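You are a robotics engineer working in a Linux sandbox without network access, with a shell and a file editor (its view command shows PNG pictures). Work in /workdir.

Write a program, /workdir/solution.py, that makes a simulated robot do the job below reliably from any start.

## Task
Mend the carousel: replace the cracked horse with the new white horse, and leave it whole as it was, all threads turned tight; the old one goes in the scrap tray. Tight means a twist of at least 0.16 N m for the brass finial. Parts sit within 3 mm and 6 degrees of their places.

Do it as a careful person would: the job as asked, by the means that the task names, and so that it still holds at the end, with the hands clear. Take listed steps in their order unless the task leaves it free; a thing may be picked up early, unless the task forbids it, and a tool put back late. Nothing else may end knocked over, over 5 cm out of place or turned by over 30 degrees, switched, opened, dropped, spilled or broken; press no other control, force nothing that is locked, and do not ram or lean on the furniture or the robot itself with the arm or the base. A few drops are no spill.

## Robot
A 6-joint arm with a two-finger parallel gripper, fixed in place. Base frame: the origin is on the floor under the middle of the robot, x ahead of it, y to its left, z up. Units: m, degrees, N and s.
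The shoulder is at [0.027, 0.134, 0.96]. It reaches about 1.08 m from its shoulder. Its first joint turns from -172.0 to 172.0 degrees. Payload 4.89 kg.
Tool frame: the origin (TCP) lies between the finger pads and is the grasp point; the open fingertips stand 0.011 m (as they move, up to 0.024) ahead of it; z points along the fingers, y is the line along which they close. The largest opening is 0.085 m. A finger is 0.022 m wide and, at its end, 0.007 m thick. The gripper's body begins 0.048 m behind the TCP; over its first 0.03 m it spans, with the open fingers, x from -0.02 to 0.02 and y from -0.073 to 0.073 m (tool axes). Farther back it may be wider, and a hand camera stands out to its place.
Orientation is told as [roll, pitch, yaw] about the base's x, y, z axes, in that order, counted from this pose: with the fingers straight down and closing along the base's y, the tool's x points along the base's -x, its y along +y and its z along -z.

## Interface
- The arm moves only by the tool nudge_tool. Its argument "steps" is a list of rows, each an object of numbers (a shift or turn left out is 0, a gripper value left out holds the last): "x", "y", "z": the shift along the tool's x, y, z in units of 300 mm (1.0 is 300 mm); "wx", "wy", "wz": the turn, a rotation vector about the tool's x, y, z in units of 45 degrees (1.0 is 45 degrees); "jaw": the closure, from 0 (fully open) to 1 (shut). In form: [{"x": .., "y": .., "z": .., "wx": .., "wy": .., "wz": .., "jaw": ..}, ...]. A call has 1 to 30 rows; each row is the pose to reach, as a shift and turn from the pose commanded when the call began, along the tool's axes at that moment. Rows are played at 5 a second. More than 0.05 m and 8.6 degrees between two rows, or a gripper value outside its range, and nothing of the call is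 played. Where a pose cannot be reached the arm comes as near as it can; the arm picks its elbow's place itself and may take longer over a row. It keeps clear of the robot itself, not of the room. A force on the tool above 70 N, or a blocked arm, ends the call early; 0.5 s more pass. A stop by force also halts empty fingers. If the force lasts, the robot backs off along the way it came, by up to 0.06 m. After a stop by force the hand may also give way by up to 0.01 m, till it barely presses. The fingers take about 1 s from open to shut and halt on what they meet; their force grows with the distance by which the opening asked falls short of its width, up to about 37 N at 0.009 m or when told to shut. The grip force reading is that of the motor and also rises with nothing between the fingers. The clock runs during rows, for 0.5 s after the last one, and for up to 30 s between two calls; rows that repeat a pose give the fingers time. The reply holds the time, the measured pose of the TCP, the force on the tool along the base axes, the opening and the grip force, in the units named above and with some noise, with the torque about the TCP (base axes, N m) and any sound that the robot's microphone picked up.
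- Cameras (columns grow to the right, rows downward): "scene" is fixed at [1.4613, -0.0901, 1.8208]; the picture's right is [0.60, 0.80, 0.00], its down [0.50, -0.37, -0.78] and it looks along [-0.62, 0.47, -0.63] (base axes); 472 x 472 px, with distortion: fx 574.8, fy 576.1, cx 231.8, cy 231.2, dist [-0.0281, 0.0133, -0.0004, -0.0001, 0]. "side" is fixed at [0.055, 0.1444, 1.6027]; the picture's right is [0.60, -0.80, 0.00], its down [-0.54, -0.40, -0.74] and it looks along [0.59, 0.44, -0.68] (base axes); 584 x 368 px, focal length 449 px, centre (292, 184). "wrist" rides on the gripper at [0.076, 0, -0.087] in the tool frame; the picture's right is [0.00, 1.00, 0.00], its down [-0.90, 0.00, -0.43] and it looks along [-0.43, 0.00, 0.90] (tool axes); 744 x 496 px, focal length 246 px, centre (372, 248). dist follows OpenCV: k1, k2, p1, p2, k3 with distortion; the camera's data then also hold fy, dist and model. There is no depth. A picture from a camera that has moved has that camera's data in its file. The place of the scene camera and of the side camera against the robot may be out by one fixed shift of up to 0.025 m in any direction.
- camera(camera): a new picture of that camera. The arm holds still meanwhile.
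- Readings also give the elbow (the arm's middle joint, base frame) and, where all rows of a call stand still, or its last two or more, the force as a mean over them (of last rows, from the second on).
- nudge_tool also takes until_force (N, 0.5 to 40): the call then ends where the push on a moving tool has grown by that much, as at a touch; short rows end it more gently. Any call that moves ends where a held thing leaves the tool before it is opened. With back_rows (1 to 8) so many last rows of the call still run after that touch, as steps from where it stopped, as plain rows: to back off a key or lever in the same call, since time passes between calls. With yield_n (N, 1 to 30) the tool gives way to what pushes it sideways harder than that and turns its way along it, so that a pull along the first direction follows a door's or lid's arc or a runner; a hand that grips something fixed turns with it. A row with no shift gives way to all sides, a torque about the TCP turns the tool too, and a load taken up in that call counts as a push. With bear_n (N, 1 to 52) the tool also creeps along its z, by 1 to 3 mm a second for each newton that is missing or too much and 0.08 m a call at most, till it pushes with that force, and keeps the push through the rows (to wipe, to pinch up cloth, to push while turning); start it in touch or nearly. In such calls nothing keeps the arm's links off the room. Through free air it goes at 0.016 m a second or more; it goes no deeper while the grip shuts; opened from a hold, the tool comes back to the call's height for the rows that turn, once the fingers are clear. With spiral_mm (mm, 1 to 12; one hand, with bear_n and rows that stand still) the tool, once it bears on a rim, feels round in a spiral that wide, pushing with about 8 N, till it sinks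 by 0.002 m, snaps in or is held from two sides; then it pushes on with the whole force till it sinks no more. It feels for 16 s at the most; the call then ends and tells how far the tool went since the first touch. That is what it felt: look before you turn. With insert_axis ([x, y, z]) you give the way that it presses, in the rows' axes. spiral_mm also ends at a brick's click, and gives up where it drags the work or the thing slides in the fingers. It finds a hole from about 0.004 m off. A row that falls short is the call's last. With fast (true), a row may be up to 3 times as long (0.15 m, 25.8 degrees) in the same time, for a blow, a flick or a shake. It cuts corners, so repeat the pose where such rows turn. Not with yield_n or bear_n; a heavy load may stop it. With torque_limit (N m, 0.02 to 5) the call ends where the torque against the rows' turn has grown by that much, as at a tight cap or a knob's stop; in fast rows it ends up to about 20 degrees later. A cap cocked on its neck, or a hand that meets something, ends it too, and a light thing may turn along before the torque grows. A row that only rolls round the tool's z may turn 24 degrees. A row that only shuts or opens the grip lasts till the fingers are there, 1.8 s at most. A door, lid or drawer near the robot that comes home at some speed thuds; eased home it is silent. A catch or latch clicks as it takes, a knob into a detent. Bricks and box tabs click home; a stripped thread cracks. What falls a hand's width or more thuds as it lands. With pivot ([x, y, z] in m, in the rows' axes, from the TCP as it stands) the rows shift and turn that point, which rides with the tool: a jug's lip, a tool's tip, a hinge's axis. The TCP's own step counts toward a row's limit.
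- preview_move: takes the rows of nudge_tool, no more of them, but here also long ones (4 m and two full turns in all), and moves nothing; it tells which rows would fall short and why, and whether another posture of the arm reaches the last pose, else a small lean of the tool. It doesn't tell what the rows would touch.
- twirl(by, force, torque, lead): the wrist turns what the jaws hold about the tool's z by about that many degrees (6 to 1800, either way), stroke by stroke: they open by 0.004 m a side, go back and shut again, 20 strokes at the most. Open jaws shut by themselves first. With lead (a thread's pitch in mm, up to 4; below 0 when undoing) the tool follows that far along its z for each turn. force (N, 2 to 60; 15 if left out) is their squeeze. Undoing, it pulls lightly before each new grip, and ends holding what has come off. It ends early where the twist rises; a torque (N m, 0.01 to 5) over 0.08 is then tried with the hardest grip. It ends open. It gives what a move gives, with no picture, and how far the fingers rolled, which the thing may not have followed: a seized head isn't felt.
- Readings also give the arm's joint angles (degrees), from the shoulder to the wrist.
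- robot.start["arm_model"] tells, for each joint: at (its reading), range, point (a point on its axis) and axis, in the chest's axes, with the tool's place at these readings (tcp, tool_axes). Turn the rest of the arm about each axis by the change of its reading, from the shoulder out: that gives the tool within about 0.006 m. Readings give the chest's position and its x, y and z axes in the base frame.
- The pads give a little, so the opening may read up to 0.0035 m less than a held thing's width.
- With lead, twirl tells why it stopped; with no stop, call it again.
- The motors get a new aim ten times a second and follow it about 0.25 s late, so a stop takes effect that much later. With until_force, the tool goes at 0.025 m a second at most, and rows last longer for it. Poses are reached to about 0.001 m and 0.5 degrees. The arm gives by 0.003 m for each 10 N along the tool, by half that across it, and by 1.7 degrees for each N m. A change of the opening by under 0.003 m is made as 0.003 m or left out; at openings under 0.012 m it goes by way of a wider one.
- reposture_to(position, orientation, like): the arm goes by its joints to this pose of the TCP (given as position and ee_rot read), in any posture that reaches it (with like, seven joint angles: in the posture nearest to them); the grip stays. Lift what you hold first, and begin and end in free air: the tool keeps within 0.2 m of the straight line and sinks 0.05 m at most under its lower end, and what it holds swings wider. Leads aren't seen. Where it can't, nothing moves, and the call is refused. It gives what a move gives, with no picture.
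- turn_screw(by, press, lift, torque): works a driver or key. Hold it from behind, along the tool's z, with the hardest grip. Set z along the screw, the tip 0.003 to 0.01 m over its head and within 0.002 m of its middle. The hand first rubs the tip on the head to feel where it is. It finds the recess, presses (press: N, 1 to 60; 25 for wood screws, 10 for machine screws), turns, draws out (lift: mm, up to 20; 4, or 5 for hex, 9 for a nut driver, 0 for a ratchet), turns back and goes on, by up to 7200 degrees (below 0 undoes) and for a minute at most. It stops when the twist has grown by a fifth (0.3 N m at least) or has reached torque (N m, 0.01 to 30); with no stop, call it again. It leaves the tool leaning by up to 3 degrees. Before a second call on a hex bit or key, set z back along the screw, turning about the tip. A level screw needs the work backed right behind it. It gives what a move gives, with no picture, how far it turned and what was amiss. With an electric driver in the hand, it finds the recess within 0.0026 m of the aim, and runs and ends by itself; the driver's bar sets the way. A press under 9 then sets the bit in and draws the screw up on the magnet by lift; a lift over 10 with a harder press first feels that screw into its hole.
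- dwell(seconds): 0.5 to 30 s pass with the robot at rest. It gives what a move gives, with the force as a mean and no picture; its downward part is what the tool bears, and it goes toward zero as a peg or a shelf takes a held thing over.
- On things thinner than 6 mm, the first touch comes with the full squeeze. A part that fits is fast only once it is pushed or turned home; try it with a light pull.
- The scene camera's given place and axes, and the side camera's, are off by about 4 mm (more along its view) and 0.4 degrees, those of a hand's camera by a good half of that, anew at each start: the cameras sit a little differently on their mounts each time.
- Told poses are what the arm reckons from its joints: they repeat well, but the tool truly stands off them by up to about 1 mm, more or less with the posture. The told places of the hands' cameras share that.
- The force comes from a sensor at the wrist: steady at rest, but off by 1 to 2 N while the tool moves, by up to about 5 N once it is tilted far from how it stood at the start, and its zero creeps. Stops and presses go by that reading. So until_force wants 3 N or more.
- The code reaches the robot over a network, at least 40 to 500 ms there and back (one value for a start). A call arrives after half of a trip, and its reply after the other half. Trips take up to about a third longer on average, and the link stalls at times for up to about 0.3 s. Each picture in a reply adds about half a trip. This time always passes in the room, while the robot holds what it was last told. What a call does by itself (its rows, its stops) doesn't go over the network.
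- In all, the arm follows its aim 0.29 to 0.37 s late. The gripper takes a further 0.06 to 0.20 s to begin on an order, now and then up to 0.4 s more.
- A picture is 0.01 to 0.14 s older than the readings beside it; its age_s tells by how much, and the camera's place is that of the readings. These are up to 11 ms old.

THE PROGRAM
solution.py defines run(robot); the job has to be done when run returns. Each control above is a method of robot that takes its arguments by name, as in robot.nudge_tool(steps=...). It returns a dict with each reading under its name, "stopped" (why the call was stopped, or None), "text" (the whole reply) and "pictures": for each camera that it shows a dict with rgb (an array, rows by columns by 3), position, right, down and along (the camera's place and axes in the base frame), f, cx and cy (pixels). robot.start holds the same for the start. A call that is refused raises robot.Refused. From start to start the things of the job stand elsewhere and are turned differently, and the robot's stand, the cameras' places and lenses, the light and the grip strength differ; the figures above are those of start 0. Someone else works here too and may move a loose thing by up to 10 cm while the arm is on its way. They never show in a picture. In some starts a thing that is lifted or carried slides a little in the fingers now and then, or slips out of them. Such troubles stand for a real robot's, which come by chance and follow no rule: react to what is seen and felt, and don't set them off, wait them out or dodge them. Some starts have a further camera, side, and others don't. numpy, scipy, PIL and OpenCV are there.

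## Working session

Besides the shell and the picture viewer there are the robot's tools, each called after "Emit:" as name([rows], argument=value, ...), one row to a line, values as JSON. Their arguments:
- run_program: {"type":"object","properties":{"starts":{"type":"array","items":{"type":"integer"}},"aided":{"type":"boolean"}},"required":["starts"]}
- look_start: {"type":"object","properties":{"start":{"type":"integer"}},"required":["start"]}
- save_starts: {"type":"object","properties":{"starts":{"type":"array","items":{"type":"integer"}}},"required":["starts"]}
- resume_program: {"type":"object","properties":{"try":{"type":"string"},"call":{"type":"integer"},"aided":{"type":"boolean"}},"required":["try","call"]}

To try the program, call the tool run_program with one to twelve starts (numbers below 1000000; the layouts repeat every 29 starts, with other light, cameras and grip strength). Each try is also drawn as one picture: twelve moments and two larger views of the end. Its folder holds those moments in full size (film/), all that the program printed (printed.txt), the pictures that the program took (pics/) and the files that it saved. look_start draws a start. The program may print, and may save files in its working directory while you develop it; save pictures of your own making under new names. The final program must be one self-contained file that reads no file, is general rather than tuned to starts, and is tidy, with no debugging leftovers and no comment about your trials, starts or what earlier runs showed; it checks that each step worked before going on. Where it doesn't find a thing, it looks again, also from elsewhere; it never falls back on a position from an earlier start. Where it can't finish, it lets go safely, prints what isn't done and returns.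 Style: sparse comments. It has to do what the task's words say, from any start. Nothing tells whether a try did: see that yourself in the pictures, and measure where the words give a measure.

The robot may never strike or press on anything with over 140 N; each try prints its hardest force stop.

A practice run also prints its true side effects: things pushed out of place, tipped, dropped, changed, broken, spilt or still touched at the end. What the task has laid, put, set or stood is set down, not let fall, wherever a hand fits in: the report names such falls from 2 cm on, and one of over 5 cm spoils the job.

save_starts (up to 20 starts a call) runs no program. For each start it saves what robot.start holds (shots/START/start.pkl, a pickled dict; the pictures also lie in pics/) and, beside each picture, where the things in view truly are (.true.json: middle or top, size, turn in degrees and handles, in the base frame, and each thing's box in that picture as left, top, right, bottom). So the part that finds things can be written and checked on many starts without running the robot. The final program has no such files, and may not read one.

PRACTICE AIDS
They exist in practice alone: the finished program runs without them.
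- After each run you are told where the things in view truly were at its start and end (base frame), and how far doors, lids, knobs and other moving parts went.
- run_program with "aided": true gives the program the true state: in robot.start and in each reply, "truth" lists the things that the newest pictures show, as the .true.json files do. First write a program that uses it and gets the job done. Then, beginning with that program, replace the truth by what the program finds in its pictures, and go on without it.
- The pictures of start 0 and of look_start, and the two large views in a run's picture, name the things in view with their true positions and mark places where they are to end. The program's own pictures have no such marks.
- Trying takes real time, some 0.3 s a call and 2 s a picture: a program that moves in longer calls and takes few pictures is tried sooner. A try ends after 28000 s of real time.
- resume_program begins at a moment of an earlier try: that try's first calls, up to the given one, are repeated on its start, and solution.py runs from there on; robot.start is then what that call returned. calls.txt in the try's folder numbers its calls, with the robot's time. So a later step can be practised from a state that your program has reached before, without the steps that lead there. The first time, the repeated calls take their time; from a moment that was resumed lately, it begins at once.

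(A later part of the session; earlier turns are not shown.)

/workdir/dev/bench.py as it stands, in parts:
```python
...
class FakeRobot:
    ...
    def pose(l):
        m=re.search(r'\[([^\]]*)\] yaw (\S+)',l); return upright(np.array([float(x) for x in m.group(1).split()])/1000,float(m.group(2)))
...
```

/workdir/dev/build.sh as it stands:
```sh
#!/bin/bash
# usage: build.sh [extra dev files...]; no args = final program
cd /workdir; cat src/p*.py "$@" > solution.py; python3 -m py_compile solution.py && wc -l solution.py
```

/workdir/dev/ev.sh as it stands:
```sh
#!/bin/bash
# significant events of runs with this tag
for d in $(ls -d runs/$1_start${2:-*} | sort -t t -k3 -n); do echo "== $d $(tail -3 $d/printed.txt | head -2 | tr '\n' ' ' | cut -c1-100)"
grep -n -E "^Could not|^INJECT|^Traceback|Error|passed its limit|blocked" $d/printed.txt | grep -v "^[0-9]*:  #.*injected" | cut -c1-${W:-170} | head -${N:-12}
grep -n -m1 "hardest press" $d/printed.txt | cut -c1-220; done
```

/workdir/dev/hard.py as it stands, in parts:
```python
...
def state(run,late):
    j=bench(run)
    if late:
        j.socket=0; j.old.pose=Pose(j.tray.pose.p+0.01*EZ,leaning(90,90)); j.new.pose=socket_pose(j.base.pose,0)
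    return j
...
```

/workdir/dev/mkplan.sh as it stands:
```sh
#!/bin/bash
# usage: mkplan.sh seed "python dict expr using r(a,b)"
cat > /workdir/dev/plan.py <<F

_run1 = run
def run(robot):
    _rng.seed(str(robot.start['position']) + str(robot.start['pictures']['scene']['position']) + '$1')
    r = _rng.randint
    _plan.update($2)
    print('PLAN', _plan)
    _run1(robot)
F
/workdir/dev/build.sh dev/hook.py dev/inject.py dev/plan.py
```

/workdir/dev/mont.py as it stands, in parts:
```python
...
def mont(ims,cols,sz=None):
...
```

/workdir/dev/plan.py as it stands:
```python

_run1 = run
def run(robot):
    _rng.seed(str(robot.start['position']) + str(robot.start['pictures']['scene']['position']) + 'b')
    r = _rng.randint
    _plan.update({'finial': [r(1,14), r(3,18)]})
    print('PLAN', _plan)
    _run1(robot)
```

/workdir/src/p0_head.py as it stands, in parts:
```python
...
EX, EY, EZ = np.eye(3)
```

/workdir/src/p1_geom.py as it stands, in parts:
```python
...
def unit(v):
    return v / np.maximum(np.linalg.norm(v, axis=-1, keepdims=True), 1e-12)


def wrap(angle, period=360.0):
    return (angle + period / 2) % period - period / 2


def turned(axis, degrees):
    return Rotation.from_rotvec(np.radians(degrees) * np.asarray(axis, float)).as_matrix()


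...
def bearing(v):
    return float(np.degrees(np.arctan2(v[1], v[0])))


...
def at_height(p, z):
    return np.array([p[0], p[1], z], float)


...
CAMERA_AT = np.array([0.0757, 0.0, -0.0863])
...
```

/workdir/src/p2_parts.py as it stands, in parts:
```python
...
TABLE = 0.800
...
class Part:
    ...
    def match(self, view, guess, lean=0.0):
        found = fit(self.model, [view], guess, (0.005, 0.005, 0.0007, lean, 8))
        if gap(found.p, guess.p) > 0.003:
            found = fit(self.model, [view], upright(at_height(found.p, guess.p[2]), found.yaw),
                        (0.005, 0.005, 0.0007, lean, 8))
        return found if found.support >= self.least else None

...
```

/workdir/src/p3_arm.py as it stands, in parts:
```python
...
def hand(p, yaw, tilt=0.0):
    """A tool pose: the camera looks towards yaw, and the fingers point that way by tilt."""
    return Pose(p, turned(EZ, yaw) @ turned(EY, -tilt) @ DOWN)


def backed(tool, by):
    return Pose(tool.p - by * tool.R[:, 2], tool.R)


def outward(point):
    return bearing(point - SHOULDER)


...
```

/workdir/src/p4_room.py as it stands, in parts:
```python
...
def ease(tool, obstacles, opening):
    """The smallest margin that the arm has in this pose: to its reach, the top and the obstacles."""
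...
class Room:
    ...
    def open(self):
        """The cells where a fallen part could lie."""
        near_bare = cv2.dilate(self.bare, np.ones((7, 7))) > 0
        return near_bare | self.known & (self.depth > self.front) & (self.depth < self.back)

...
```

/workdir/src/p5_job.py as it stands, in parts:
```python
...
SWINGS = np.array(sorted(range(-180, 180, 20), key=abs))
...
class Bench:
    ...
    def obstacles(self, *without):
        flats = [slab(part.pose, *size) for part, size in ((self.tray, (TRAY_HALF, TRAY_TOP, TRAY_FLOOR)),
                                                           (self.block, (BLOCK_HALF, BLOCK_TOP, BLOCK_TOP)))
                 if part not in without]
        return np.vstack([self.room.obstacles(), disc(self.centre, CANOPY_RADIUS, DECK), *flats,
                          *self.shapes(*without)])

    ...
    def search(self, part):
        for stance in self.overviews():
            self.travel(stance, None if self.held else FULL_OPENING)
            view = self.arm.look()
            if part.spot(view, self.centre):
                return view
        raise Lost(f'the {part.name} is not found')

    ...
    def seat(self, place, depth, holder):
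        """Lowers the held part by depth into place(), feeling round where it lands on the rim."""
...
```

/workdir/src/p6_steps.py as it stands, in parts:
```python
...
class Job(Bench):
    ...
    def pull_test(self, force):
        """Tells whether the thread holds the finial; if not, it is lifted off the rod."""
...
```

Emit:
run_program(starts=[31,33,35,37,39,41,43,45,48], aided=true)

```text
start 31: the program ran to its end; ended at 468 s after 237 calls; force stops 0; side effects: none; picture: runs/026_start31/film.png
truly, at the start (base frame, m): carousel base middle [0.567, 0.539, 0.899], turned 7.0 degrees; white horse middle [0.731, 0.474, 0.855], turned 33.0 degrees; white horse middle [0.616, 0.546, 0.891], turned 97.0 degrees; white horse middle [0.56, 0.589, 0.891], turned -173.0 degrees; white horse middle [0.517, 0.532, 0.891], turned -83.0 degrees; striped canopy middle [0.567, 0.539, 0.961], turned 7.0 degrees; brass finial middle [0.567, 0.539, 1.004], turned 7.0 degrees; cracked horse middle [0.574, 0.49, 0.891], turned 7.0 degrees; scrap tray top [0.355, 0.515, 0.804], turned 0.0 degrees
truly, at the end (base frame, m): carousel base middle [0.567, 0.539, 0.899], turned 7.0 degrees; white horse middle [0.574, 0.489, 0.891], turned 7.0 degrees; white horse middle [0.616, 0.546, 0.891], turned 97.0 degrees; white horse middle [0.56, 0.589, 0.891], turned -173.0 degrees; white horse middle [0.517, 0.532, 0.891], turned -83.0 degrees; striped canopy middle [0.567, 0.539, 0.961], turned 7.0 degrees; brass finial middle [0.567, 0.539, 1.004], turned 72.0 degrees; cracked horse middle [0.35, 0.508, 0.811], turned -32.0 degrees; scrap tray top [0.355, 0.515, 0.804], turned 0.0 degrees; scrap tray middle [0.355, 0.515, 0.817], turned 0.0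 degrees; wooden block middle [0.73, 0.473, 0.808], turned 33.0 degrees
truly, parts that move: top wrapping sideboard drawer slides from 0 (shut) to 308 (open) mm: 0 at the start, 0 to 0 on the way, 0 at the end; middle wrapping sideboard drawer slides from 0 (shut) to 308 (open) mm: 0 at the start, 0 to 0 on the way, 0 at the end
                                                                                                                                                                                                                                                                                                                                                                                                                                                                                                                                                                                                                                                                                                                                                                                                                                                                                                                                                                                                                                                                                                                                                                                                                                                                                                                                                                                                                                                                                                                                                                                                                                                                                                                                                                                                                                                                                                                                                                                                                                                                                                                                                  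                                                                                                                                                                                                                                                                                                                                                                                                                                                .

start 33: the program ran to its end; ended at 438 s after 235 calls; force stops 0; side effects: none; picture: runs/026_start33/film.png
truly, at the start (base frame, m): carousel base middle [0.56, 0.641, 0.899], turned -15.0 degrees; white horse middle [0.738, 0.576, 0.855], turned -24.0 degrees; white horse middle [0.609, 0.629, 0.891], turned 75.0 degrees; white horse middle [0.512, 0.653, 0.891], turned -105.0 degrees; striped canopy middle [0.56, 0.641, 0.961], turned -15.0 degrees; brass finial middle [0.56, 0.641, 1.004], turned -15.0 degrees; cracked horse middle [0.549, 0.592, 0.891], turned -15.0 degrees; scrap tray top [0.355, 0.615, 0.804], turned 0.0 degrees
truly, at the end (base frame, m): carousel base middle [0.56, 0.641, 0.899], turned -15.0 degrees; white horse middle [0.549, 0.593, 0.891], turned -15.0 degrees; white horse middle [0.609, 0.629, 0.891], turned 75.0 degrees; white horse middle [0.512, 0.652, 0.891], turned -105.0 degrees; striped canopy middle [0.56, 0.641, 0.961], turned -14.0 degrees; brass finial middle [0.56, 0.641, 1.004], turned 57.0 degrees; cracked horse middle [0.346, 0.61, 0.811], turned -53.0 degrees; scrap tray top [0.355, 0.614, 0.804], turned 0.0 degrees; scrap tray middle [0.355, 0.614, 0.817], turned 0.0 degrees; wooden block middle [0.738, 0.576, 0.808], turned -24.0 degrees
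truly, parts that move: top wrapping sideboard drawer slides from 0 (shut) to 308 (open) mm: 0 at the start, 0 to 0 on the way, 0 at the end; middle wrapping sideboard drawer slides from 0 (shut) to 308 (open) mm: 0 at the start, 0 to 0 on the way, 0 at the end
                                                                                                                                                                                                                                                                                                                                                                                                                                                                                                                                                                                                                                                                                                                                                                                                                                                                                                                                                                                                                                                                                                                                                                                                                                                                                                                                                                                                                                                                                                                                                                                                                                                                                                                                                                                                                                                                                                                                                                                                                                                                                                                                                                                                                          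                                                                                                                                                                                                                                                                                                                                                                        .

start 35: the program ran to its end; ended at 471 s after 248 calls; force stops 0; side effects: none; picture: runs/026_start35/film.png
truly, at the start (base frame, m): carousel base middle [0.56, 0.669, 0.899], turned 21.0 degrees; white horse middle [0.628, 0.486, 0.855], turned 3.0 degrees; white horse middle [0.607, 0.688, 0.891], turned 111.0 degrees; white horse middle [0.514, 0.65, 0.891], turned -69.0 degrees; striped canopy middle [0.56, 0.669, 0.961], turned 21.0 degrees; brass finial middle [0.56, 0.669, 1.004], turned 21.0 degrees; cracked horse middle [0.579, 0.622, 0.891], turned 21.0 degrees; scrap tray top [0.355, 0.565, 0.804], turned 0.0 degrees
truly, at the end (base frame, m): carousel base middle [0.561, 0.669, 0.899], turned 21.0 degrees; white horse middle [0.58, 0.622, 0.891], turned 21.0 degrees; white horse middle [0.607, 0.688, 0.891], turned 111.0 degrees; white horse middle [0.515, 0.649, 0.891], turned -69.0 degrees; striped canopy middle [0.561, 0.669, 0.961], turned 21.0 degrees; brass finial middle [0.561, 0.669, 1.004], turned 113.0 degrees; cracked horse middle [0.357, 0.575, 0.811], turned 165.0 degrees; scrap tray top [0.355, 0.565, 0.804], turned 0.0 degrees; scrap tray middle [0.355, 0.565, 0.817], turned 0.0 degrees; wooden block middle [0.627, 0.486, 0.808], turned 3.0 degrees
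truly, parts that move: top wrapping sideboard drawer slides from 0 (shut) to 308 (open) mm: 0 at the start, 0 to 0 on the way, 0 at the end; right wrapping sideboard door turns from 0 (shut) to 108 (open) degrees: 0 at the start, 0 to 0 on the way, 0 at the end
                                                                                                                                                                                                                                                                                                                                                                                                                                                                                                                                                                                                                                                                                                                                                                                                                                                                                                                                                                                                                                                                                                                                                                                                                                                                                                                                                                                                                                                                                                                                                                                                                                                                                                                                                                                                                                                                                                                                                                                                                                                                                                                                                                                                                         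                                                                                                                                                                                                                                                                                                                                                                         .

start 37: the program ran to its end; ended at 480 s after 237 calls; force stops 0; side effects: none; picture: runs/026_start37/film.png
truly, at the start (base frame, m): carousel base middle [0.514, 0.636, 0.899], turned -19.0 degrees; white horse middle [0.69, 0.474, 0.855], turned -3.0 degrees; white horse middle [0.561, 0.621, 0.891], turned 71.0 degrees; white horse middle [0.528, 0.684, 0.891], turned 161.0 degrees; white horse middle [0.466, 0.651, 0.891], turned -109.0 degrees; striped canopy middle [0.514, 0.636, 0.961], turned -19.0 degrees; brass finial middle [0.514, 0.636, 1.004], turned -19.0 degrees; cracked horse middle [0.499, 0.589, 0.891], turned -19.0 degrees; scrap tray top [0.305, 0.515, 0.804], turned 0.0 degrees; tissue box middle [0.049, 0.579, 0.836], turned 18.0 degrees
truly, at the end (base frame, m): carousel base middle [0.514, 0.636, 0.899], turned -19.0 degrees; white horse middle [0.499, 0.588, 0.891], turned -19.0 degrees; white horse middle [0.561, 0.621, 0.891], turned 71.0 degrees; white horse middle [0.529, 0.684, 0.891], turned 161.0 degrees; striped canopy middle [0.513, 0.636, 0.961], turned -19.0 degrees; brass finial middle [0.514, 0.636, 1.004], turned 23.0 degrees; cracked horse middle [0.304, 0.508, 0.811], turned -17.0 degrees; scrap tray top [0.305, 0.515, 0.804], turned 0.0 degrees; scrap tray middle [0.305, 0.515, 0.817], turned 0.0 degrees; wooden block middle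 [0.689, 0.474, 0.808], turned -3.0 degrees
truly, parts that move: top wrapping sideboard drawer slides from 0 (shut) to 308 (open) mm: 0 at the start, 0 to 0 on the way, 0 at the end; middle wrapping sideboard drawer slides from 0 (shut) to 308 (open) mm: 0 at the start, 0 to 0 on the way, 0 at the end
                                                                                                                                                                                                                                                                                                                                                                                                                                                                                                                                                                                                                                                                                                                                                                                                                                                                                                                                                                                                                                                                                                                                                                                                                                                                                                                                                                                                                                                                                                                                                                                                                                                                                                                                                                                                                                                                                                                                                                                                                                                                                                                                                                              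                                                                                                                                                                                                                                                                                                                                                                                                                    .

start 39: the program ran to its end; ended at 515 s after 272 calls; force stops 0; side effects: none; picture: runs/026_start39/film.png
truly, at the start (base frame, m): carousel base middle [0.475, 0.674, 0.899], turned 20.0 degrees; white horse middle [0.649, 0.604, 0.855], turned -34.0 degrees; white horse middle [0.522, 0.692, 0.891], turned 110.0 degrees; white horse middle [0.457, 0.72, 0.891], turned -160.0 degrees; white horse middle [0.428, 0.656, 0.891], turned -70.0 degrees; striped canopy middle [0.475, 0.674, 0.961], turned 20.0 degrees; brass finial middle [0.475, 0.674, 1.004], turned 20.0 degrees; cracked horse middle [0.493, 0.627, 0.891], turned 20.0 degrees; scrap tray top [0.255, 0.665, 0.804], turned 0.0 degrees
truly, at the end (base frame, m): carousel base middle [0.475, 0.674, 0.899], turned 20.0 degrees; white horse middle [0.493, 0.627, 0.891], turned 19.0 degrees; white horse middle [0.521, 0.692, 0.891], turned 110.0 degrees; white horse middle [0.457, 0.721, 0.891], turned -160.0 degrees; striped canopy middle [0.475, 0.675, 0.961], turned 20.0 degrees; brass finial middle [0.475, 0.674, 1.004], turned 91.0 degrees; cracked horse middle [0.248, 0.661, 0.811], turned -59.0 degrees; scrap tray top [0.255, 0.665, 0.804], turned 0.0 degrees; scrap tray middle [0.255, 0.665, 0.817], turned 0.0 degrees; wooden block middle [0.648, 0.605, 0.808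], turned -34.0 degrees
truly, parts that move: top wrapping sideboard drawer slides from 0 (shut) to 308 (open) mm: 0 at the start, 0 to 0 on the way, 0 at the end
                                                                                                                                                                                                                                                                                                                                                                                                                                                                                                                                                                                                                                                                                                                                                                                                                                                                                                                                                                                                                                                                                                                                                                                                                                                                                                                                                                                                                                                                                                                                                                                                                                                                                                                                                                                                                                                                                                                                                                                                                                                                                                                                                                                                                                                                                                                           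                                                                                                                                                                                                                                                                       .

start 41: the program ran to its end; ended at 441 s after 234 calls; force stops 0; side effects: none; picture: runs/026_start41/film.png
truly, at the start (base frame, m): carousel base middle [0.475, 0.643, 0.899], turned 13.0 degrees; white horse middle [0.677, 0.521, 0.855], turned 18.0 degrees; white horse middle [0.523, 0.655, 0.891], turned 103.0 degrees; white horse middle [0.463, 0.692, 0.891], turned -167.0 degrees; white horse middle [0.426, 0.631, 0.891], turned -77.0 degrees; striped canopy middle [0.475, 0.643, 0.961], turned 13.0 degrees; brass finial middle [0.475, 0.643, 1.004], turned 13.0 degrees; cracked horse middle [0.487, 0.595, 0.891], turned 13.0 degrees; scrap tray top [0.255, 0.565, 0.804], turned 0.0 degrees; scrap tray middle [0.255, 0.565, 0.817], turned 0.0 degrees
truly, at the end (base frame, m): carousel base middle [0.475, 0.643, 0.899], turned 13.0 degrees; white horse middle [0.487, 0.594, 0.891], turned 13.0 degrees; white horse middle [0.523, 0.655, 0.891], turned 103.0 degrees; white horse middle [0.463, 0.692, 0.891], turned -167.0 degrees; white horse middle [0.426, 0.631, 0.891], turned -77.0 degrees; striped canopy middle [0.475, 0.643, 0.961], turned 12.0 degrees; brass finial middle [0.475, 0.643, 1.004], turned 113.0 degrees; cracked horse middle [0.252, 0.557, 0.811], turned -24.0 degrees; scrap tray top [0.255, 0.565, 0.804], turned 0.0 degrees; scrap tray middle [0.255, 0.565, 0.817], turned 0.0 degrees; wooden block middle [0.676, 0.52, 0.808], turned 18.0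 degrees
truly, parts that move: top wrapping sideboard drawer slides from 0 (shut) to 308 (open) mm: 0 at the start, 0 to 0 on the way, 0 at the end; middle wrapping sideboard drawer slides from 0 (shut) to 308 (open) mm: 0 at the start, 0 to 0 on the way, 0 at the end
                                                                                                                                                                                                                                                                                                                                                                                                                                                                                                                                                                                                                                                                                                                                                                                                                                                                                                                                                                                                                                                                                                                                                                                                                                                                                                                                                                                                                                                                                                                                                                                                                                                                                                                                                                                                                                                                                                                                                                                                                                                                                                                                                                                                                 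                                                                                                                                                                                                                                                                                                                                                                                 .

start 43: the program ran to its end; ended at 489 s after 238 calls; force stops 0; side effects: none; picture: runs/026_start43/film.png
truly, at the start (base frame, m): carousel base middle [0.517, 0.594, 0.899], turned 4.0 degrees; white horse middle [0.749, 0.622, 0.855], turned -5.0 degrees; white horse middle [0.567, 0.598, 0.891], turned 94.0 degrees; white horse middle [0.512, 0.644, 0.891], turned -176.0 degrees; white horse middle [0.467, 0.59, 0.891], turned -86.0 degrees; striped canopy middle [0.517, 0.594, 0.961], turned 4.0 degrees; brass finial middle [0.517, 0.594, 1.004], turned 4.0 degrees; cracked horse middle [0.521, 0.544, 0.891], turned 4.0 degrees; scrap tray top [0.305, 0.615, 0.804], turned 0.0 degrees; scrap tray middle [0.305, 0.615, 0.817], turned 0.0 degrees
truly, at the end (base frame, m): carousel base middle [0.517, 0.594, 0.899], turned 4.0 degrees; white horse middle [0.521, 0.543, 0.891], turned 4.0 degrees; white horse middle [0.566, 0.598, 0.891], turned 94.0 degrees; white horse middle [0.513, 0.643, 0.891], turned -176.0 degrees; white horse middle [0.467, 0.589, 0.891], turned -86.0 degrees; striped canopy middle [0.517, 0.593, 0.961], turned 4.0 degrees; brass finial middle [0.517, 0.594, 1.004], turned 59.0 degrees; cracked horse middle [0.303, 0.605, 0.811], turned -14.0 degrees; scrap tray top [0.305, 0.614, 0.804], turned 0.0 degrees; scrap tray middle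 [0.305, 0.614, 0.817], turned 0.0 degrees
truly, parts that move: top wrapping sideboard drawer slides from 0 (shut) to 308 (open) mm: 0 at the start, 0 to 0 on the way, 0 at the end
                                                                                                                                                                                                                                                                                                                                                                                                                                                                                                                                                                                                                                                                                                                                                                                                                                                                                                                                                                                                                                                                                                                                                                                                                                                                                                                                                                                                                                                                                                                                                                                                                                                                                                                                                                                                                                                                                                                                                                                                                                                                                                                                                                                                                                                                                                        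                                                                                                                                                                                                                                                                                          .

start 45: the program ran to its end; ended at 480 s after 260 calls; force stops 0; side effects: none; picture: runs/026_start45/film.png
truly, at the start (base frame, m): carousel base middle [0.617, 0.605, 0.899], turned 4.0 degrees; white horse middle [0.813, 0.544, 0.855], turned -10.0 degrees; white horse middle [0.667, 0.609, 0.891], turned 94.0 degrees; white horse middle [0.567, 0.601, 0.891], turned -86.0 degrees; striped canopy middle [0.617, 0.605, 0.961], turned 4.0 degrees; brass finial middle [0.617, 0.605, 1.004], turned 4.0 degrees; cracked horse middle [0.621, 0.555, 0.891], turned 4.0 degrees; scrap tray top [0.405, 0.615, 0.804], turned 0.0 degrees
truly, at the end (base frame, m): carousel base middle [0.617, 0.604, 0.899], turned 4.0 degrees; white horse middle [0.622, 0.554, 0.891], turned 3.0 degrees; white horse middle [0.667, 0.608, 0.891], turned 94.0 degrees; striped canopy middle [0.617, 0.604, 0.961], turned -56.0 degrees; brass finial middle [0.617, 0.604, 1.004], turned 74.0 degrees; cracked horse middle [0.398, 0.619, 0.811], turned -135.0 degrees; scrap tray top [0.405, 0.615, 0.804], turned 0.0 degrees; scrap tray middle [0.405, 0.615, 0.817], turned 0.0 degrees
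truly, parts that move: top wrapping sideboard drawer slides from 0 (shut) to 308 (open) mm: 0 at the start, 0 to 0 on the way, 0 at the end; middle wrapping sideboard drawer slides from 0 (shut) to 308 (open) mm: 0 at the start, 0 to 0 on the way, 0 at the end
                                                                                                                                                                                                                                                                                                                                                                                                                                                                                                                                                                                                                                                                                                                                                                                                                                                                                                                                                                                                                                                                                                                                                                                                                                                                                                                                                                                                                                                                                                                                                                                                                                                                                                                                                                                                                                                                                                                                                                                                                                                                                                                                                                                                                          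                                                                                                                                                                                                                                                                                                                                                                        .

start 48: the program ran to its end; ended at 488 s after 246 calls; force stops 0; side effects: none; picture: runs/026_start48/film.png
truly, at the start (base frame, m): carousel base middle [0.622, 0.593, 0.899], turned -30.0 degrees; white horse middle [0.858, 0.477, 0.855], turned -5.0 degrees; white horse middle [0.666, 0.569, 0.891], turned 60.0 degrees; white horse middle [0.646, 0.637, 0.891], turned 150.0 degrees; white horse middle [0.578, 0.617, 0.891], turned -120.0 degrees; striped canopy middle [0.622, 0.593, 0.961], turned -30.0 degrees; brass finial middle [0.622, 0.593, 1.004], turned -30.0 degrees; cracked horse middle [0.598, 0.549, 0.891], turned -30.0 degrees; scrap tray top [0.405, 0.515, 0.804], turned 0.0 degrees
truly, at the end (base frame, m): carousel base middle [0.622, 0.592, 0.899], turned -31.0 degrees; white horse middle [0.597, 0.548, 0.891], turned -30.0 degrees; white horse middle [0.665, 0.567, 0.891], turned 59.0 degrees; white horse middle [0.646, 0.635, 0.891], turned 149.0 degrees; white horse middle [0.578, 0.617, 0.891], turned -121.0 degrees; striped canopy middle [0.621, 0.592, 0.961], turned -31.0 degrees; brass finial middle [0.622, 0.592, 1.004], turned 36.0 degrees; cracked horse middle [0.4, 0.507, 0.811], turned -30.0 degrees; scrap tray top [0.404, 0.514, 0.804], turned 0.0 degrees; scrap tray middle [0.404, 0.514, 0.817], turned 0.0 degrees
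truly, parts that move: top wrapping sideboard drawer slides from 0 (shut) to 308 (open) mm: 0 at the start, 0 to 0 on the way, 0 at the end; middle wrapping sideboard drawer slides from 0 (shut) to 308 (open) mm: 0 at the start, 0 to 0 on the way, 0 at the end
                                                                                                                                                                                                                                                                                                                                                                                                                                                                                                                                                                                                                                                                                                                                                                                                                                                                                                                                                                                                                                                                                                                                                                                                                                                                                                                                                                                                                                                                                                                                                                                                                                                                                                                                                                                                                                                                                                                                                                                                                                                                                                                                                                                                                          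                                                                                                                                                                                                                                                                                                                                                                        .
```

```bash
cd /workdir; dev/ev.sh 026; python3 - <<'E'
import re,glob,numpy as np
for d in sorted(glob.glob('runs/026_*')):
    L=open(d+'/printed.txt').read().split('\n'); f=lambda t:np.array([float(x) for x in t.split()])
    g=[(np.hypot(*(f(m[1])-f(m[3]))[:2]),float(m[2])) for l in L if (m:=re.match(r'MATCH canopy \[(.*?)\].*?sup (\S+) guess \[(.*?)\]',l))]
    st=[m[1]+' '+m[2]+m[3] for l in L if (m:=re.search(r'start_thread\.(?:touch|roll|pull_test.touch) \[.*, (\S+)\] .*?F\[.*, (\S+)\] (T\S+)',l))]
    print(d[5:],len(g),'gap',' '.join('%.1f'%a for a,b in g),'sup>=%.2f'%min(b for a,b in g),'|',' | '.join(st))
E
grep -E "take_canopy.grip.jaws|remove_canopy.lay.release.jaws|close_canopy.release.jaws" runs/026_start45/printed.txt | cut -c1-140;  grep -c "seat.touch" runs/026_*/printed.txt | tr '\n' ' '; grep -c "HAND.*horse.*sup -1" runs/026_*/printed.txt | cut -d: -f2 | tr '\n' ' '
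```

```text
== runs/026_start31 The carousel is mended. CPU 13 
== runs/026_start33 The carousel is mended. CPU 13 
== runs/026_start35 The carousel is mended. CPU 17 
95:Could not take the finial off: stopped in row 18: the held thing left the tool; the commanded pose is now the measured one.
== runs/026_start37 The carousel is mended. CPU 13 
== runs/026_start39 The carousel is mended. CPU 17 
244:Could not screw the finial tight: stopped in row 5: the held thing left the tool; the commanded pose is now the measured one.
== runs/026_start41 The carousel is mended. CPU 13 
== runs/026_start43 The carousel is mended. CPU 13 
== runs/026_start45 The carousel is mended. CPU 21 
211:Could not put the canopy back: stopped in row 4: the held thing left the tool; the commanded pose is now the measured one.
== runs/026_start48 The carousel is mended. CPU 13 
026_start31 19 gap 0.2 0.3 0.3 0.1 0.1 0.4 0.0 0.3 0.2 0.1 0.6 0.1 0.4 0.2 0.2 0.3 0.6 0.2 0.2 sup>=0.76 | 78.5 0.9T0.02 | -39.6 2.6T0.04 | -39.7 -0.5T0.01
026_start33 19 gap 0.3 0.4 0.4 0.2 0.2 0.2 0.2 0.1 0.2 0.3 0.4 0.4 0.4 0.3 0.0 0.1 0.3 0.4 0.3 sup>=0.74 | 84.5 1.3T0.00 | -33.5 2.6T0.00 | -33.5 -0.9T-0.04
026_start35 19 gap 0.3 0.3 0.1 0.2 0.1 0.1 0.0 0.1 0.3 0.4 0.1 0.4 0.2 0.4 0.3 0.3 0.3 0.4 0.3 sup>=0.73 | 85.8 -0.4T0.00 | -32.3 1.4T0.04 | -32.5 -0.9T-0.01
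026_start37 19 gap 0.0 0.3 0.2 0.0 0.1 0.1 0.1 0.2 0.0 0.1 0.1 0.1 0.1 0.2 0.3 0.3 0.3 0.3 0.4 sup>=0.76 | 86.6 1.1T0.02 | -31.7 1.6T0.04 | -31.5 -0.7T-0.01
026_start39 19 gap 0.1 0.1 0.1 0.2 0.3 0.3 0.2 0.4 0.2 0.3 0.2 0.1 0.1 0.2 0.1 0.0 0.3 0.1 0.4 sup>=0.76 | 88.8 1.2T0.00 | -29.1 3.3T0.01 | -29.0 -0.2T0.00
026_start41 19 gap 0.0 0.2 0.2 0.3 0.1 0.1 0.1 0.2 0.1 0.1 0.1 0.4 0.1 0.4 0.4 0.2 0.2 0.2 0.1 sup>=0.73 | 89.0 0.3T0.01 | -29.3 3.1T0.03 | -29.1 -0.7T-0.01
026_start43 19 gap 0.1 0.1 0.3 0.1 0.1 0.1 0.0 0.2 0.2 0.4 0.3 0.5 0.3 0.4 0.4 0.5 0.4 0.5 0.4 sup>=0.77 | 83.9 -3.6T0.02 | -34.4 2.7T0.04 | -34.4 1.5T0.00
026_start45 19 gap 0.1 0.4 0.4 0.3 0.2 0.2 0.1 0.1 0.4 0.3 0.2 0.1 0.3 0.1 0.0 0.1 0.4 0.2 0.6 sup>=0.78 | 80.0 -0.3T0.01 | -38.2 1.7T0.04 | -38.2 -1.3T-0.01
026_start48 19 gap 0.1 0.1 0.1 0.1 0.1 0.1 0.2 0.2 0.1 0.4 0.8 0.9 1.0 1.0 1.0 1.0 0.9 1.0 0.9 sup>=0.77 | 79.2 -0.2T0.01 | -38.4 1.0T0.04 | -38.5 0.0T0.00
  #88 146.1 remove_canopy.take_canopy.grip.jaws [0.6131, 0.5998, 0.9986] [-0.2, -15.1, 47.4] F[0.6, 0.37, -1.76] T0.06 w0.0291 g39 q6 -10  
  #95 158.8 remove_canopy.lay.release.jaws [0.5486, 0.7897, 0.8648] [-0.2, -15.0, 58.6] F[0.67, 0.52, -0.53] T0.04 w0.0435 g0 q6 -9  
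  #153 256.1 close_canopy.take_canopy.grip.jaws [0.5488, 0.7893, 0.8651] [0.1, -15.1, 58.3] F[-0.07, 0.06, -0.52] T0.03 w0.0291 g39 q6 -9  
  #172 302.0 close_canopy.take_canopy.grip.jaws [0.5465, 0.7912, 0.8647] [0.2, -14.7, 58.3] F[0.35, 0.52, -1.72] T0.06 w0.0288 g39 q6 -8  
  #183 322.2 close_canopy.release.jaws [0.6108, 0.605, 0.9986] [0.1, -14.7, -11.1] F[0.08, 0.57, -1.04] T0.01 w0.0435 g0 q6 52  
runs/026_start31/printed.txt:3 runs/026_start33/printed.txt:3 runs/026_start35/printed.txt:3 runs/026_start37/printed.txt:3 runs/026_start39/printed.txt:3 runs/026_start41/printed.txt:3 runs/026_start43/printed.txt:3 runs/026_start45/printed.txt:3 runs/026_start48/printed.txt:3 0 0 0 0 0 0 0 0 0 
```

```bash
cd /workdir; cat > dev/m3.py <<'E'
from dev.hard import *
ims=[]
for run,c in (('022_start16',(348,859,0,0)),('022_start10',(375,937,121,12)),('026_start45',(500,880,0,0))):
    j=state(run,False); p=fin(j,*c); ob=j.obstacles(j.finial)
    im=np.full((330,500,3),255,np.uint8); T=lambda q:(int((q[0]-0.0)*500),int((1.03-q[1])*500))
    for q in ob[np.argsort(ob[:,2])]:
        h=min((q[2]-TABLE)/0.27,1); cv2.circle(im,T(q),2,(int(255*(1-h)),100,int(255*h)),-1)
    cv2.circle(im,T(p.p),6,(0,0,0),2); ims.append(im)
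    point=at_height(p.p,TABLE+0.01)
    print(run,j.room.back,j.room.facing,[(d,t,sum(ease(backed(hand(point,outward(point)+s,t),d+0.04),ob,0.045)>0.012 for s in SWINGS[:-3])) for d in (0.07,0.15,0.24) for t in (10,30,-10,45)])
v=V('022_start16','v15'); ims.append(cv2.resize(np.ascontiguousarray(v.raw[::-1,::-1,::-1]),(500,330)))
cv2.imwrite('dev/m1.png',mont(ims,2))
E
python3 -m dev.m3
```

```text
022_start16 0.8947000000000008 90.0 [(0.07, 10, np.int64(0)), (0.07, 30, np.int64(2)), (0.07, -10, np.int64(0)), (0.07, 45, np.int64(3)), (0.15, 10, np.int64(2)), (0.15, 30, np.int64(3)), (0.15, -10, np.int64(0)), (0.15, 45, np.int64(3)), (0.24, 10, np.int64(0)), (0.24, 30, np.int64(3)), (0.24, -10, 0), (0.24, 45, np.int64(3))]
022_start10 0.9487000000000009 90.0 [(0.07, 10, 0), (0.07, 30, np.int64(3)), (0.07, -10, 0), (0.07, 45, np.int64(1)), (0.15, 10, 0), (0.15, 30, np.int64(4)), (0.15, -10, 0), (0.15, 45, np.int64(1)), (0.24, 10, 0), (0.24, 30, np.int64(5)), (0.24, -10, 0), (0.24, 45, np.int64(4))]
026_start45 0.890588703078974 90.39243033528328 [(0.07, 10, 0), (0.07, 30, np.int64(3)), (0.07, -10, 0), (0.07, 45, np.int64(2)), (0.15, 10, 0), (0.15, 30, np.int64(3)), (0.15, -10, 0), (0.15, 45, np.int64(2)), (0.24, 10, 0), (0.24, 30, np.int64(4)), (0.24, -10, 0), (0.24, 45, np.int64(4))]
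```

View /workdir/dev/m1.png

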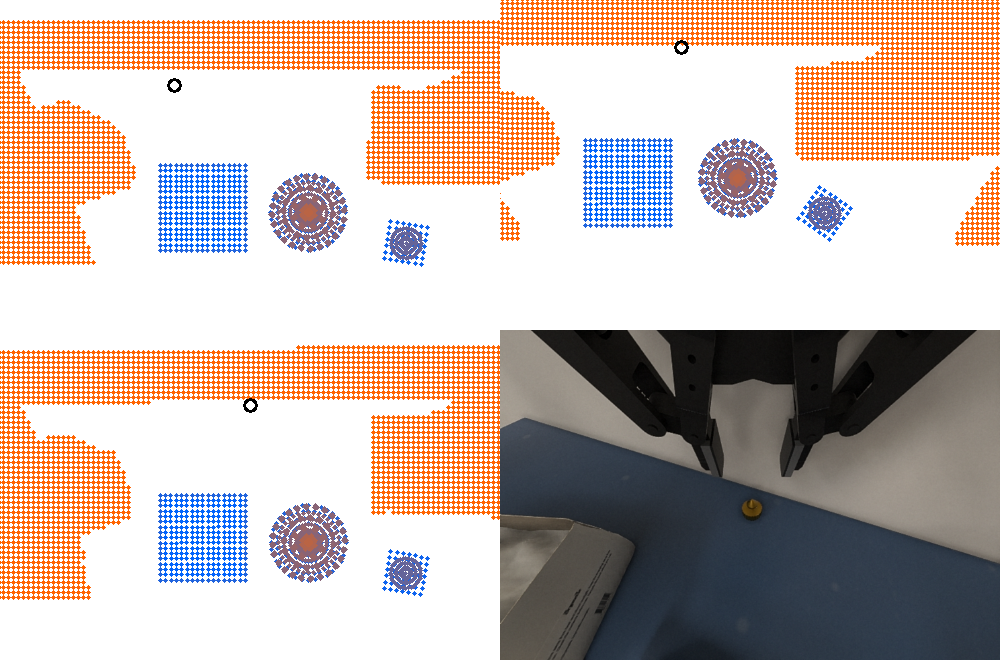

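```bash
cd /workdir; python3 - <<'E'
from dev.ed import sub
sub(5,'''                   for distance in (0.07, 0.15, 0.24) for tilt in (10, 30, -10) for swing in SWINGS[:-3]]
        for stance in sorted((tool for tool in stances if ease(tool, obstacles, 0.045) > 0.012), key=blocked):
            side = unit(stance(CAMERA_AT) - point)
            if len(chosen) < 3 and all(side @ unit(other(CAMERA_AT) - point) < 0.9 for other in chosen):
''','''                   for distance in (0.07, 0.15, 0.24) for tilt in (10, 30, -10, 45) for swing in SWINGS[:-3]]
        stances = sorted((tool for tool in stances if ease(tool, obstacles, 0.045) > 0.012), key=blocked)
        for alike, stance in product((0.9, 0.96, 0.99), stances):
            side = unit(stance(CAMERA_AT) - point)
            if len(chosen) < 3 and all(side @ unit(other(CAMERA_AT) - point) < alike for other in chosen):
''')
sub(2,'''        if found and self.pose:
            turn = found.yaw - self.pose.yaw
            found.R = found.R @ turned(EZ, wrap(turn, self.period) - turn)
        self.pose = found or self.pose
        return bool(found)
''','''        if found:
            self.adopt(found)
        return bool(found)

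    def adopt(self, pose):
        """Takes on the pose, turned to the like-looking one that is nearest to the last."""
        if self.pose:
            change = self.pose.R.T @ pose.R
            turn = bearing((change[0, 0] + change[1, 1], change[1, 0] - change[0, 1]))
            pose.R = pose.R @ turned(EZ, wrap(turn, self.period) - turn)
        self.pose = pose
''')
sub(5,"                part.pose = found[0]\n","                part.adopt(found[0])\n")
E
dev/mkplan.sh a "[{'cracked horse': [r(1,22)], 'canopy': [None, r(1,20)]}, {'new horse': [r(1,16)]}, {'cracked horse': [r(1,22)], 'new horse': [r(1,16)]}][r(0,2)]"
```

```text
2023 solution.py
```

Emit:
run_program(starts=[49,50,51,52,53,54,55,56,57,58], aided=true)

```text
start 49: the program ran to its end; ended at 581 s after 275 calls; force stops 0; side effects: none; picture: runs/027_start49/film.png
truly, at the start (base frame, m): carousel base middle [0.395, 0.759, 0.899], turned 7.0 degrees; white horse middle [0.612, 0.623, 0.855], turned 0.0 degrees; white horse middle [0.445, 0.766, 0.891], turned 97.0 degrees; white horse middle [0.346, 0.752, 0.891], turned -83.0 degrees; striped canopy middle [0.395, 0.759, 0.961], turned 7.0 degrees; brass finial middle [0.395, 0.759, 1.004], turned 7.0 degrees; cracked horse middle [0.402, 0.709, 0.891], turned 7.0 degrees; scrap tray top [0.205, 0.665, 0.804], turned 0.0 degrees
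truly, at the end (base frame, m): carousel base middle [0.395, 0.759, 0.899], turned 7.0 degrees; white horse middle [0.402, 0.71, 0.891], turned 10.0 degrees; white horse middle [0.445, 0.766, 0.891], turned 97.0 degrees; white horse middle [0.346, 0.752, 0.891], turned -83.0 degrees; striped canopy middle [0.395, 0.759, 0.961], turned 7.0 degrees; brass finial middle [0.395, 0.759, 1.004], turned -101.0 degrees; cracked horse middle [0.194, 0.66, 0.811], turned -33.0 degrees; scrap tray top [0.204, 0.665, 0.804], turned 0.0 degrees; scrap tray middle [0.204, 0.665, 0.817], turned 0.0 degrees; wooden block middle [0.611, 0.623, 0.808], turned 0.0 degrees
truly, parts that move: top wrapping sideboard drawer slides from 0 (shut) to 308 (open) mm: 0 at the start, 0 to 0 on the way, 0 at the end; middle wrapping sideboard drawer slides from 0 (shut) to 308 (open) mm: 0 at the start, 0 to 0 on the way, 0 at the end
                                                                                                                                                                                                                                                                                                                                                                                                                                                                                                                                                                                                                                                                                                                                                                                                                                                                                                                                                                                                                                                                                                                                                                                                                                                                                                                                                                                                                                                                                                                                 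                                                                                                                                                                                                                                                                                                                                                                                                                                                                                                                                                                                                                                                                                                                                                                                                                                                                                                                                                                                                                                                                 .

start 50: the program ran to its end; ended at 563 s after 272 calls; force stops 0; side effects: none; picture: runs/027_start50/film.png
truly, at the start (base frame, m): carousel base middle [0.514, 0.625, 0.899], turned 42.0 degrees; white horse middle [0.742, 0.531, 0.855], turned -29.0 degrees; white horse middle [0.55, 0.66, 0.891], turned 132.0 degrees; white horse middle [0.479, 0.662, 0.891], turned -138.0 degrees; white horse middle [0.477, 0.591, 0.891], turned -48.0 degrees; striped canopy middle [0.514, 0.625, 0.961], turned 42.0 degrees; brass finial middle [0.514, 0.625, 1.004], turned 42.0 degrees; cracked horse middle [0.548, 0.589, 0.891], turned 42.0 degrees; scrap tray top [0.305, 0.565, 0.804], turned 0.0 degrees
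truly, at the end (base frame, m): carousel base middle [0.513, 0.626, 0.899], turned 42.0 degrees; white horse middle [0.548, 0.589, 0.891], turned 42.0 degrees; white horse middle [0.55, 0.66, 0.891], turned 132.0 degrees; white horse middle [0.479, 0.662, 0.891], turned -138.0 degrees; white horse middle [0.477, 0.591, 0.891], turned -48.0 degrees; striped canopy middle [0.514, 0.626, 0.961], turned 42.0 degrees; brass finial middle [0.513, 0.626, 1.004], turned 64.0 degrees; cracked horse middle [0.319, 0.576, 0.811], turned 169.0 degrees; scrap tray top [0.304, 0.57, 0.804], turned 2.0 degrees; scrap tray middle [0.304, 0.57, 0.817], turned 2.0 degrees
truly, parts that move: top wrapping sideboard drawer slides from 0 (shut) to 308 (open) mm: 0 at the start, 0 to 0 on the way, 0 at the end; middle wrapping sideboard drawer slides from 0 (shut) to 308 (open) mm: 0 at the start, 0 to 0 on the way, 0 at the end
                                                                                                                                                                                                                                                                                                                                                                                                                                                                                                                                                                                                                                                                                                                                                                                                                                                                                                                                                                                                                                                                                                                                                                                                                                                                                                                                                                                                                                                                                                                                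                                                                                                                                                                                                                                                                                                                                                                                                                                                                                                                                                                                                                                                                                                                                                                                                                                                                                                                                                                                                                                                                  .

start 51: the program ran to its end; ended at 585 s after 312 calls; force stops 0; side effects: none; picture: runs/027_start51/film.png
truly, at the start (base frame, m): carousel base middle [0.614, 0.634, 0.899], turned -37.0 degrees; white horse middle [0.81, 0.533, 0.855], turned 18.0 degrees; white horse middle [0.654, 0.604, 0.891], turned 53.0 degrees; white horse middle [0.643, 0.674, 0.891], turned 143.0 degrees; white horse middle [0.574, 0.663, 0.891], turned -127.0 degrees; striped canopy middle [0.614, 0.634, 0.961], turned -37.0 degrees; brass finial middle [0.614, 0.634, 1.004], turned -37.0 degrees; cracked horse middle [0.584, 0.593, 0.891], turned -37.0 degrees; scrap tray top [0.405, 0.565, 0.804], turned 0.0 degrees; scrap tray middle [0.405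, 0.565, 0.817], turned 0.0 degrees; tissue box middle [0.149, 0.629, 0.836], turned 18.0 degrees
truly, at the end (base frame, m): carousel base middle [0.614, 0.633, 0.899], turned -37.0 degrees; white horse middle [0.585, 0.593, 0.891], turned -37.0 degrees; white horse middle [0.654, 0.603, 0.891], turned 53.0 degrees; white horse middle [0.643, 0.673, 0.891], turned 143.0 degrees; white horse middle [0.574, 0.663, 0.891], turned -127.0 degrees; striped canopy middle [0.613, 0.633, 0.961], turned -37.0 degrees; brass finial middle [0.614, 0.633, 1.004], turned 34.0 degrees; cracked horse middle [0.399, 0.558, 0.811], turned -36.0 degrees; scrap tray top [0.405, 0.564, 0.804], turned 0.0 degrees; scrap tray middle [0.405, 0.564, 0.817], turned 0.0 degrees
truly, parts that move: top wrapping sideboard drawer slides from 0 (shut) to 308 (open) mm: 0 at the start, 0 to 0 on the way, 0 at the end; middle wrapping sideboard drawer slides from 0 (shut) to 308 (open) mm: 0 at the start, 0 to 0 on the way, 0 at the end
                                                                                                                                                                                                                                                                                                                                                                                                                                                                                                                                                                                                                                                                                                                                                                                                                                                                                                                                                                                                                                                                                                                                                                                                                                                                                                                                                                                                                        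                                                                                                                                                                                                                                                                                                                                                                                                                                                                                                                                                                                                                                                                                                                                                                                                                                                                                                                                                                                                                                                                                                                                                                          .

start 52: the program ran to its end; ended at 403 s after 190 calls; force stops 0; side effects: none; picture: runs/027_start52/film.png
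truly, at the start (base frame, m): carousel base middle [0.561, 0.657, 0.899], turned -5.0 degrees; white horse middle [0.697, 0.507, 0.855], turned -10.0 degrees; white horse middle [0.61, 0.654, 0.891], turned 85.0 degrees; white horse middle [0.564, 0.707, 0.891], turned 175.0 degrees; white horse middle [0.511, 0.661, 0.891], turned -95.0 degrees; striped canopy middle [0.561, 0.657, 0.961], turned -5.0 degrees; brass finial middle [0.561, 0.657, 1.004], turned -5.0 degrees; cracked horse middle [0.557, 0.607, 0.891], turned -5.0 degrees; scrap tray top [0.355, 0.565, 0.804], turned 0.0 degrees
truly, at the end (base frame, m): carousel base middle [0.561, 0.657, 0.899], turned -5.0 degrees; white horse middle [0.574, 0.624, 0.872], turned 27.0 degrees; white horse middle [0.611, 0.654, 0.891], turned 85.0 degrees; white horse middle [0.564, 0.707, 0.891], turned 175.0 degrees; white horse middle [0.511, 0.661, 0.891], turned -95.0 degrees; striped canopy middle [0.406, 0.742, 0.827], turned -23.0 degrees; brass finial middle [0.795, 0.487, 0.815], turned 25.0 degrees; cracked horse middle [0.37, 0.557, 0.811], turned 15.0 degrees; scrap tray top [0.354, 0.565, 0.804], turned 0.0 degrees; scrap tray middle [0.354, 0.565, 0.817], turned 0.0 degrees; wooden block middle [0.696, 0.507, 0.808], turned -10.0 degrees
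truly, parts that move: top wrapping sideboard drawer slides from 0 (shut) to 308 (open) mm: 0 at the start, 0 to 0 on the way, 0 at the end; right wrapping sideboard door turns from 0 (shut) to 108 (open) degrees: 0 at the start, 0 to 0 on the way, 0 at the end; middle wrapping sideboard drawer slides from 0 (shut) to 308 (open) mm: 0 at the start, 0 to 0 on the way, 0 at the end
                                                                                                                                                                                                                                                                                                                                                                                                                                                                                                                                                                                                                                                                                                                                                                                                                                                                                                                                                                                                                                                                                                                                                                                                                                                                                                                                                                                                                                                                                                                                                                                                                                                                                                                                                                                                                                                                                                                                                                                                                                                                                                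                                                                                                                                                                                                                                                                                                                                                                                                                                                                                                  .

start 53: the program ran to its end; ended at 648 s after 331 calls; force stops 0; side effects: carousel horse old on the floor; carousel horse old was dropped, not set down; picture: runs/027_start53/film.png
truly, at the start (base frame, m): carousel base middle [0.6, 0.625, 0.899], turned 6.0 degrees; white horse middle [0.797, 0.559, 0.855], turned 28.0 degrees; white horse middle [0.649, 0.631, 0.891], turned 96.0 degrees; white horse middle [0.593, 0.675, 0.891], turned -174.0 degrees; white horse middle [0.55, 0.619, 0.891], turned -84.0 degrees; striped canopy middle [0.6, 0.625, 0.961], turned 6.0 degrees; brass finial middle [0.6, 0.625, 1.004], turned 6.0 degrees; cracked horse middle [0.606, 0.575, 0.891], turned 6.0 degrees; scrap tray top [0.405, 0.615, 0.804], turned 0.0 degrees; tissue box middle [0.149, 0.679, 0.836], turned 18.0 degrees
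truly, at the end (base frame, m): carousel base middle [0.6, 0.625, 0.899], turned 6.0 degrees; white horse middle [0.606, 0.575, 0.891], turned 6.0 degrees; white horse middle [0.649, 0.631, 0.891], turned 96.0 degrees; white horse middle [0.593, 0.675, 0.891], turned -174.0 degrees; white horse middle [0.55, 0.619, 0.891], turned -84.0 degrees; striped canopy middle [0.599, 0.624, 0.961], turned 6.0 degrees; brass finial middle [0.6, 0.625, 1.004], turned 73.0 degrees; cracked horse middle [0.59, 0.39, 0.007], turned -97.0 degrees; scrap tray top [0.404, 0.615, 0.804], turned -1.0 degrees; scrap tray middle [0.404, 0.615, 0.817], turned -1.0 degrees
truly, parts that move: top wrapping sideboard drawer slides from 0 (shut) to 308 (open) mm: 0 at the start, 0 to 0 on the way, 0 at the end
                                                                                                                                                                                                                                                                                                                                                                                                                                                                                                                                                                                                                                                                                                                                                                                                                                                                                                                                                                                                                                                                                                                                                                                                                                                                                                                                                                                                                                                                                                                                                                                                                                                              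                                                                                                                                                                                                                                                                                                                                                                                                                                                                                                                                                                                                                                                                                                                                                                                                                                                                                                                                    .

start 54: the program ran to its end; ended at 596 s after 293 calls; force stops 0; side effects: none; picture: runs/027_start54/film.png
truly, at the start (base frame, m): carousel base middle [0.516, 0.598, 0.899], turned 42.0 degrees; white horse middle [0.703, 0.55, 0.855], turned -8.0 degrees; white horse middle [0.553, 0.632, 0.891], turned 132.0 degrees; white horse middle [0.482, 0.635, 0.891], turned -138.0 degrees; white horse middle [0.48, 0.564, 0.891], turned -48.0 degrees; striped canopy middle [0.516, 0.598, 0.961], turned 42.0 degrees; brass finial middle [0.516, 0.598, 1.004], turned 42.0 degrees; cracked horse middle [0.55, 0.562, 0.891], turned 42.0 degrees; scrap tray top [0.305, 0.565, 0.804], turned 0.0 degrees
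truly, at the end (base frame, m): carousel base middle [0.516, 0.599, 0.899], turned 42.0 degrees; white horse middle [0.55, 0.562, 0.891], turned 42.0 degrees; white horse middle [0.553, 0.633, 0.891], turned 132.0 degrees; white horse middle [0.482, 0.635, 0.891], turned -138.0 degrees; white horse middle [0.48, 0.565, 0.891], turned -48.0 degrees; striped canopy middle [0.516, 0.599, 0.961], turned 42.0 degrees; brass finial middle [0.516, 0.599, 1.004], turned 112.0 degrees; cracked horse middle [0.311, 0.558, 0.811], turned 29.0 degrees; scrap tray top [0.305, 0.565, 0.804], turned 0.0 degrees; scrap tray middle [0.305, 0.565, 0.817], turned 0.0 degrees; wooden block middle [0.702, 0.551, 0.808], turned -8.0 degrees
truly, parts that move: top wrapping sideboard drawer slides from 0 (shut) to 308 (open) mm: 0 at the start, 0 to 0 on the way, 0 at the end; middle wrapping sideboard drawer slides from 0 (shut) to 308 (open) mm: 0 at the start, 0 to 0 on the way, 0 at the end
                                                                                                                                                                                                                                                                                                                                                                                                                                                                                                                                                                                                                                                                                                                                                                                                                                                                                                                                                                                                                                                                                                                                                                                                                                                                                                                                                                                                                                                              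                                                                                                                                                                                                                                                                                                                                                                                                                                                                                                                                                                                                                                                                                                                                                                                                                                                                                                                                                                                                                                                                                                                                    .

start 55: the program ran to its end; ended at 509 s after 222 calls; force stops 0; side effects: none; picture: runs/027_start55/film.png
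truly, at the start (base frame, m): carousel base middle [0.468, 0.673, 0.899], turned 0.0 degrees; white horse middle [0.68, 0.614, 0.855], turned 14.0 degrees; white horse middle [0.518, 0.674, 0.891], turned 90.0 degrees; white horse middle [0.468, 0.723, 0.891], turned 180.0 degrees; white horse middle [0.418, 0.672, 0.891], turned -90.0 degrees; striped canopy middle [0.468, 0.673, 0.961], turned 0.0 degrees; brass finial middle [0.468, 0.673, 1.004], turned 0.0 degrees; cracked horse middle [0.469, 0.623, 0.891], turned 0.0 degrees; scrap tray top [0.255, 0.665, 0.804], turned 0.0 degrees
truly, at the end (base frame, m): carousel base middle [0.469, 0.673, 0.899], turned 0.0 degrees; white horse middle [0.68, 0.614, 0.855], turned 14.0 degrees; white horse middle [0.519, 0.674, 0.891], turned 90.0 degrees; white horse middle [0.468, 0.723, 0.891], turned 180.0 degrees; white horse middle [0.419, 0.672, 0.891], turned -90.0 degrees; striped canopy middle [0.404, 0.848, 0.827], turned -21.0 degrees; brass finial middle [0.284, 0.803, 0.815], turned 65.0 degrees; cracked horse middle [0.249, 0.664, 0.831], turned 178.0 degrees; scrap tray top [0.232, 0.666, 0.804], turned 0.0 degrees; scrap tray middle [0.232, 0.666, 0.817], turned 0.0 degrees
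truly, parts that move: top wrapping sideboard drawer slides from 0 (shut) to 308 (open) mm: 0 at the start, 0 to 0 on the way, 0 at the end
                                                                                                                                                                                                                                                                                                                                                                                                                                                                                                                                                                                                                                                                                                                                                                                                                                                                                                                                                                                                                                                                                                                                                                                                                                                                                                                                                                                                                                                                                                                                                                                                                                                                                                                                                                                                                                                                                                                                                                                                                                                                                                                                                                                                                                                                                                                                                   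                                                                                                                                                                                                                                               .

start 56: the program ran to its end; ended at 633 s after 332 calls; force stops 0; side effects: none; picture: runs/027_start56/film.png
truly, at the start (base frame, m): carousel base middle [0.464, 0.634, 0.899], turned 19.0 degrees; white horse middle [0.651, 0.534, 0.855], turned -2.0 degrees; white horse middle [0.511, 0.651, 0.891], turned 109.0 degrees; white horse middle [0.417, 0.616, 0.891], turned -71.0 degrees; striped canopy middle [0.464, 0.634, 0.961], turned 19.0 degrees; brass finial middle [0.464, 0.634, 1.004], turned 19.0 degrees; cracked horse middle [0.481, 0.587, 0.891], turned 19.0 degrees; scrap tray top [0.255, 0.615, 0.804], turned 0.0 degrees
truly, at the end (base frame, m): carousel base middle [0.464, 0.634, 0.899], turned 19.0 degrees; white horse middle [0.481, 0.587, 0.891], turned 19.0 degrees; white horse middle [0.511, 0.651, 0.891], turned 109.0 degrees; striped canopy middle [0.463, 0.634, 0.961], turned 19.0 degrees; brass finial middle [0.464, 0.634, 1.004], turned 89.0 degrees; cracked horse middle [0.254, 0.607, 0.811], turned -19.0 degrees; scrap tray top [0.255, 0.614, 0.804], turned 0.0 degrees; scrap tray middle [0.255, 0.614, 0.817], turned 0.0 degrees; wooden block middle [0.649, 0.534, 0.808], turned -2.0 degrees
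truly, parts that move: top wrapping sideboard drawer slides from 0 (shut) to 308 (open) mm: 0 at the start, 0 to 0 on the way, 0 at the end; middle wrapping sideboard drawer slides from 0 (shut) to 308 (open) mm: 0 at the start, 0 to 0 on the way, 0 at the end; right wrapping sideboard door turns from 0 (shut) to 108 (open) degrees: 0 at the start, 0 to 0 on the way, 0 at the end
                                                                                                                                                                                                                                                                                                                                                                                                                                                                                                                                                                                                                                                                                                                                                                                                                                                                                                                                                                                                                                                                                                                                                                                                                                                                                                                                                                                                                                                                                                                                                                                                                                                                                                                                                                                                                                                                                                                                                                                                                                                                                                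                                                                                                                                                                                                                                                                                                                                                                                                                                                                                                  .

start 57: the program ran to its end; ended at 928 s after 485 calls; force stops 0; side effects: none; picture: runs/027_start57/film.png
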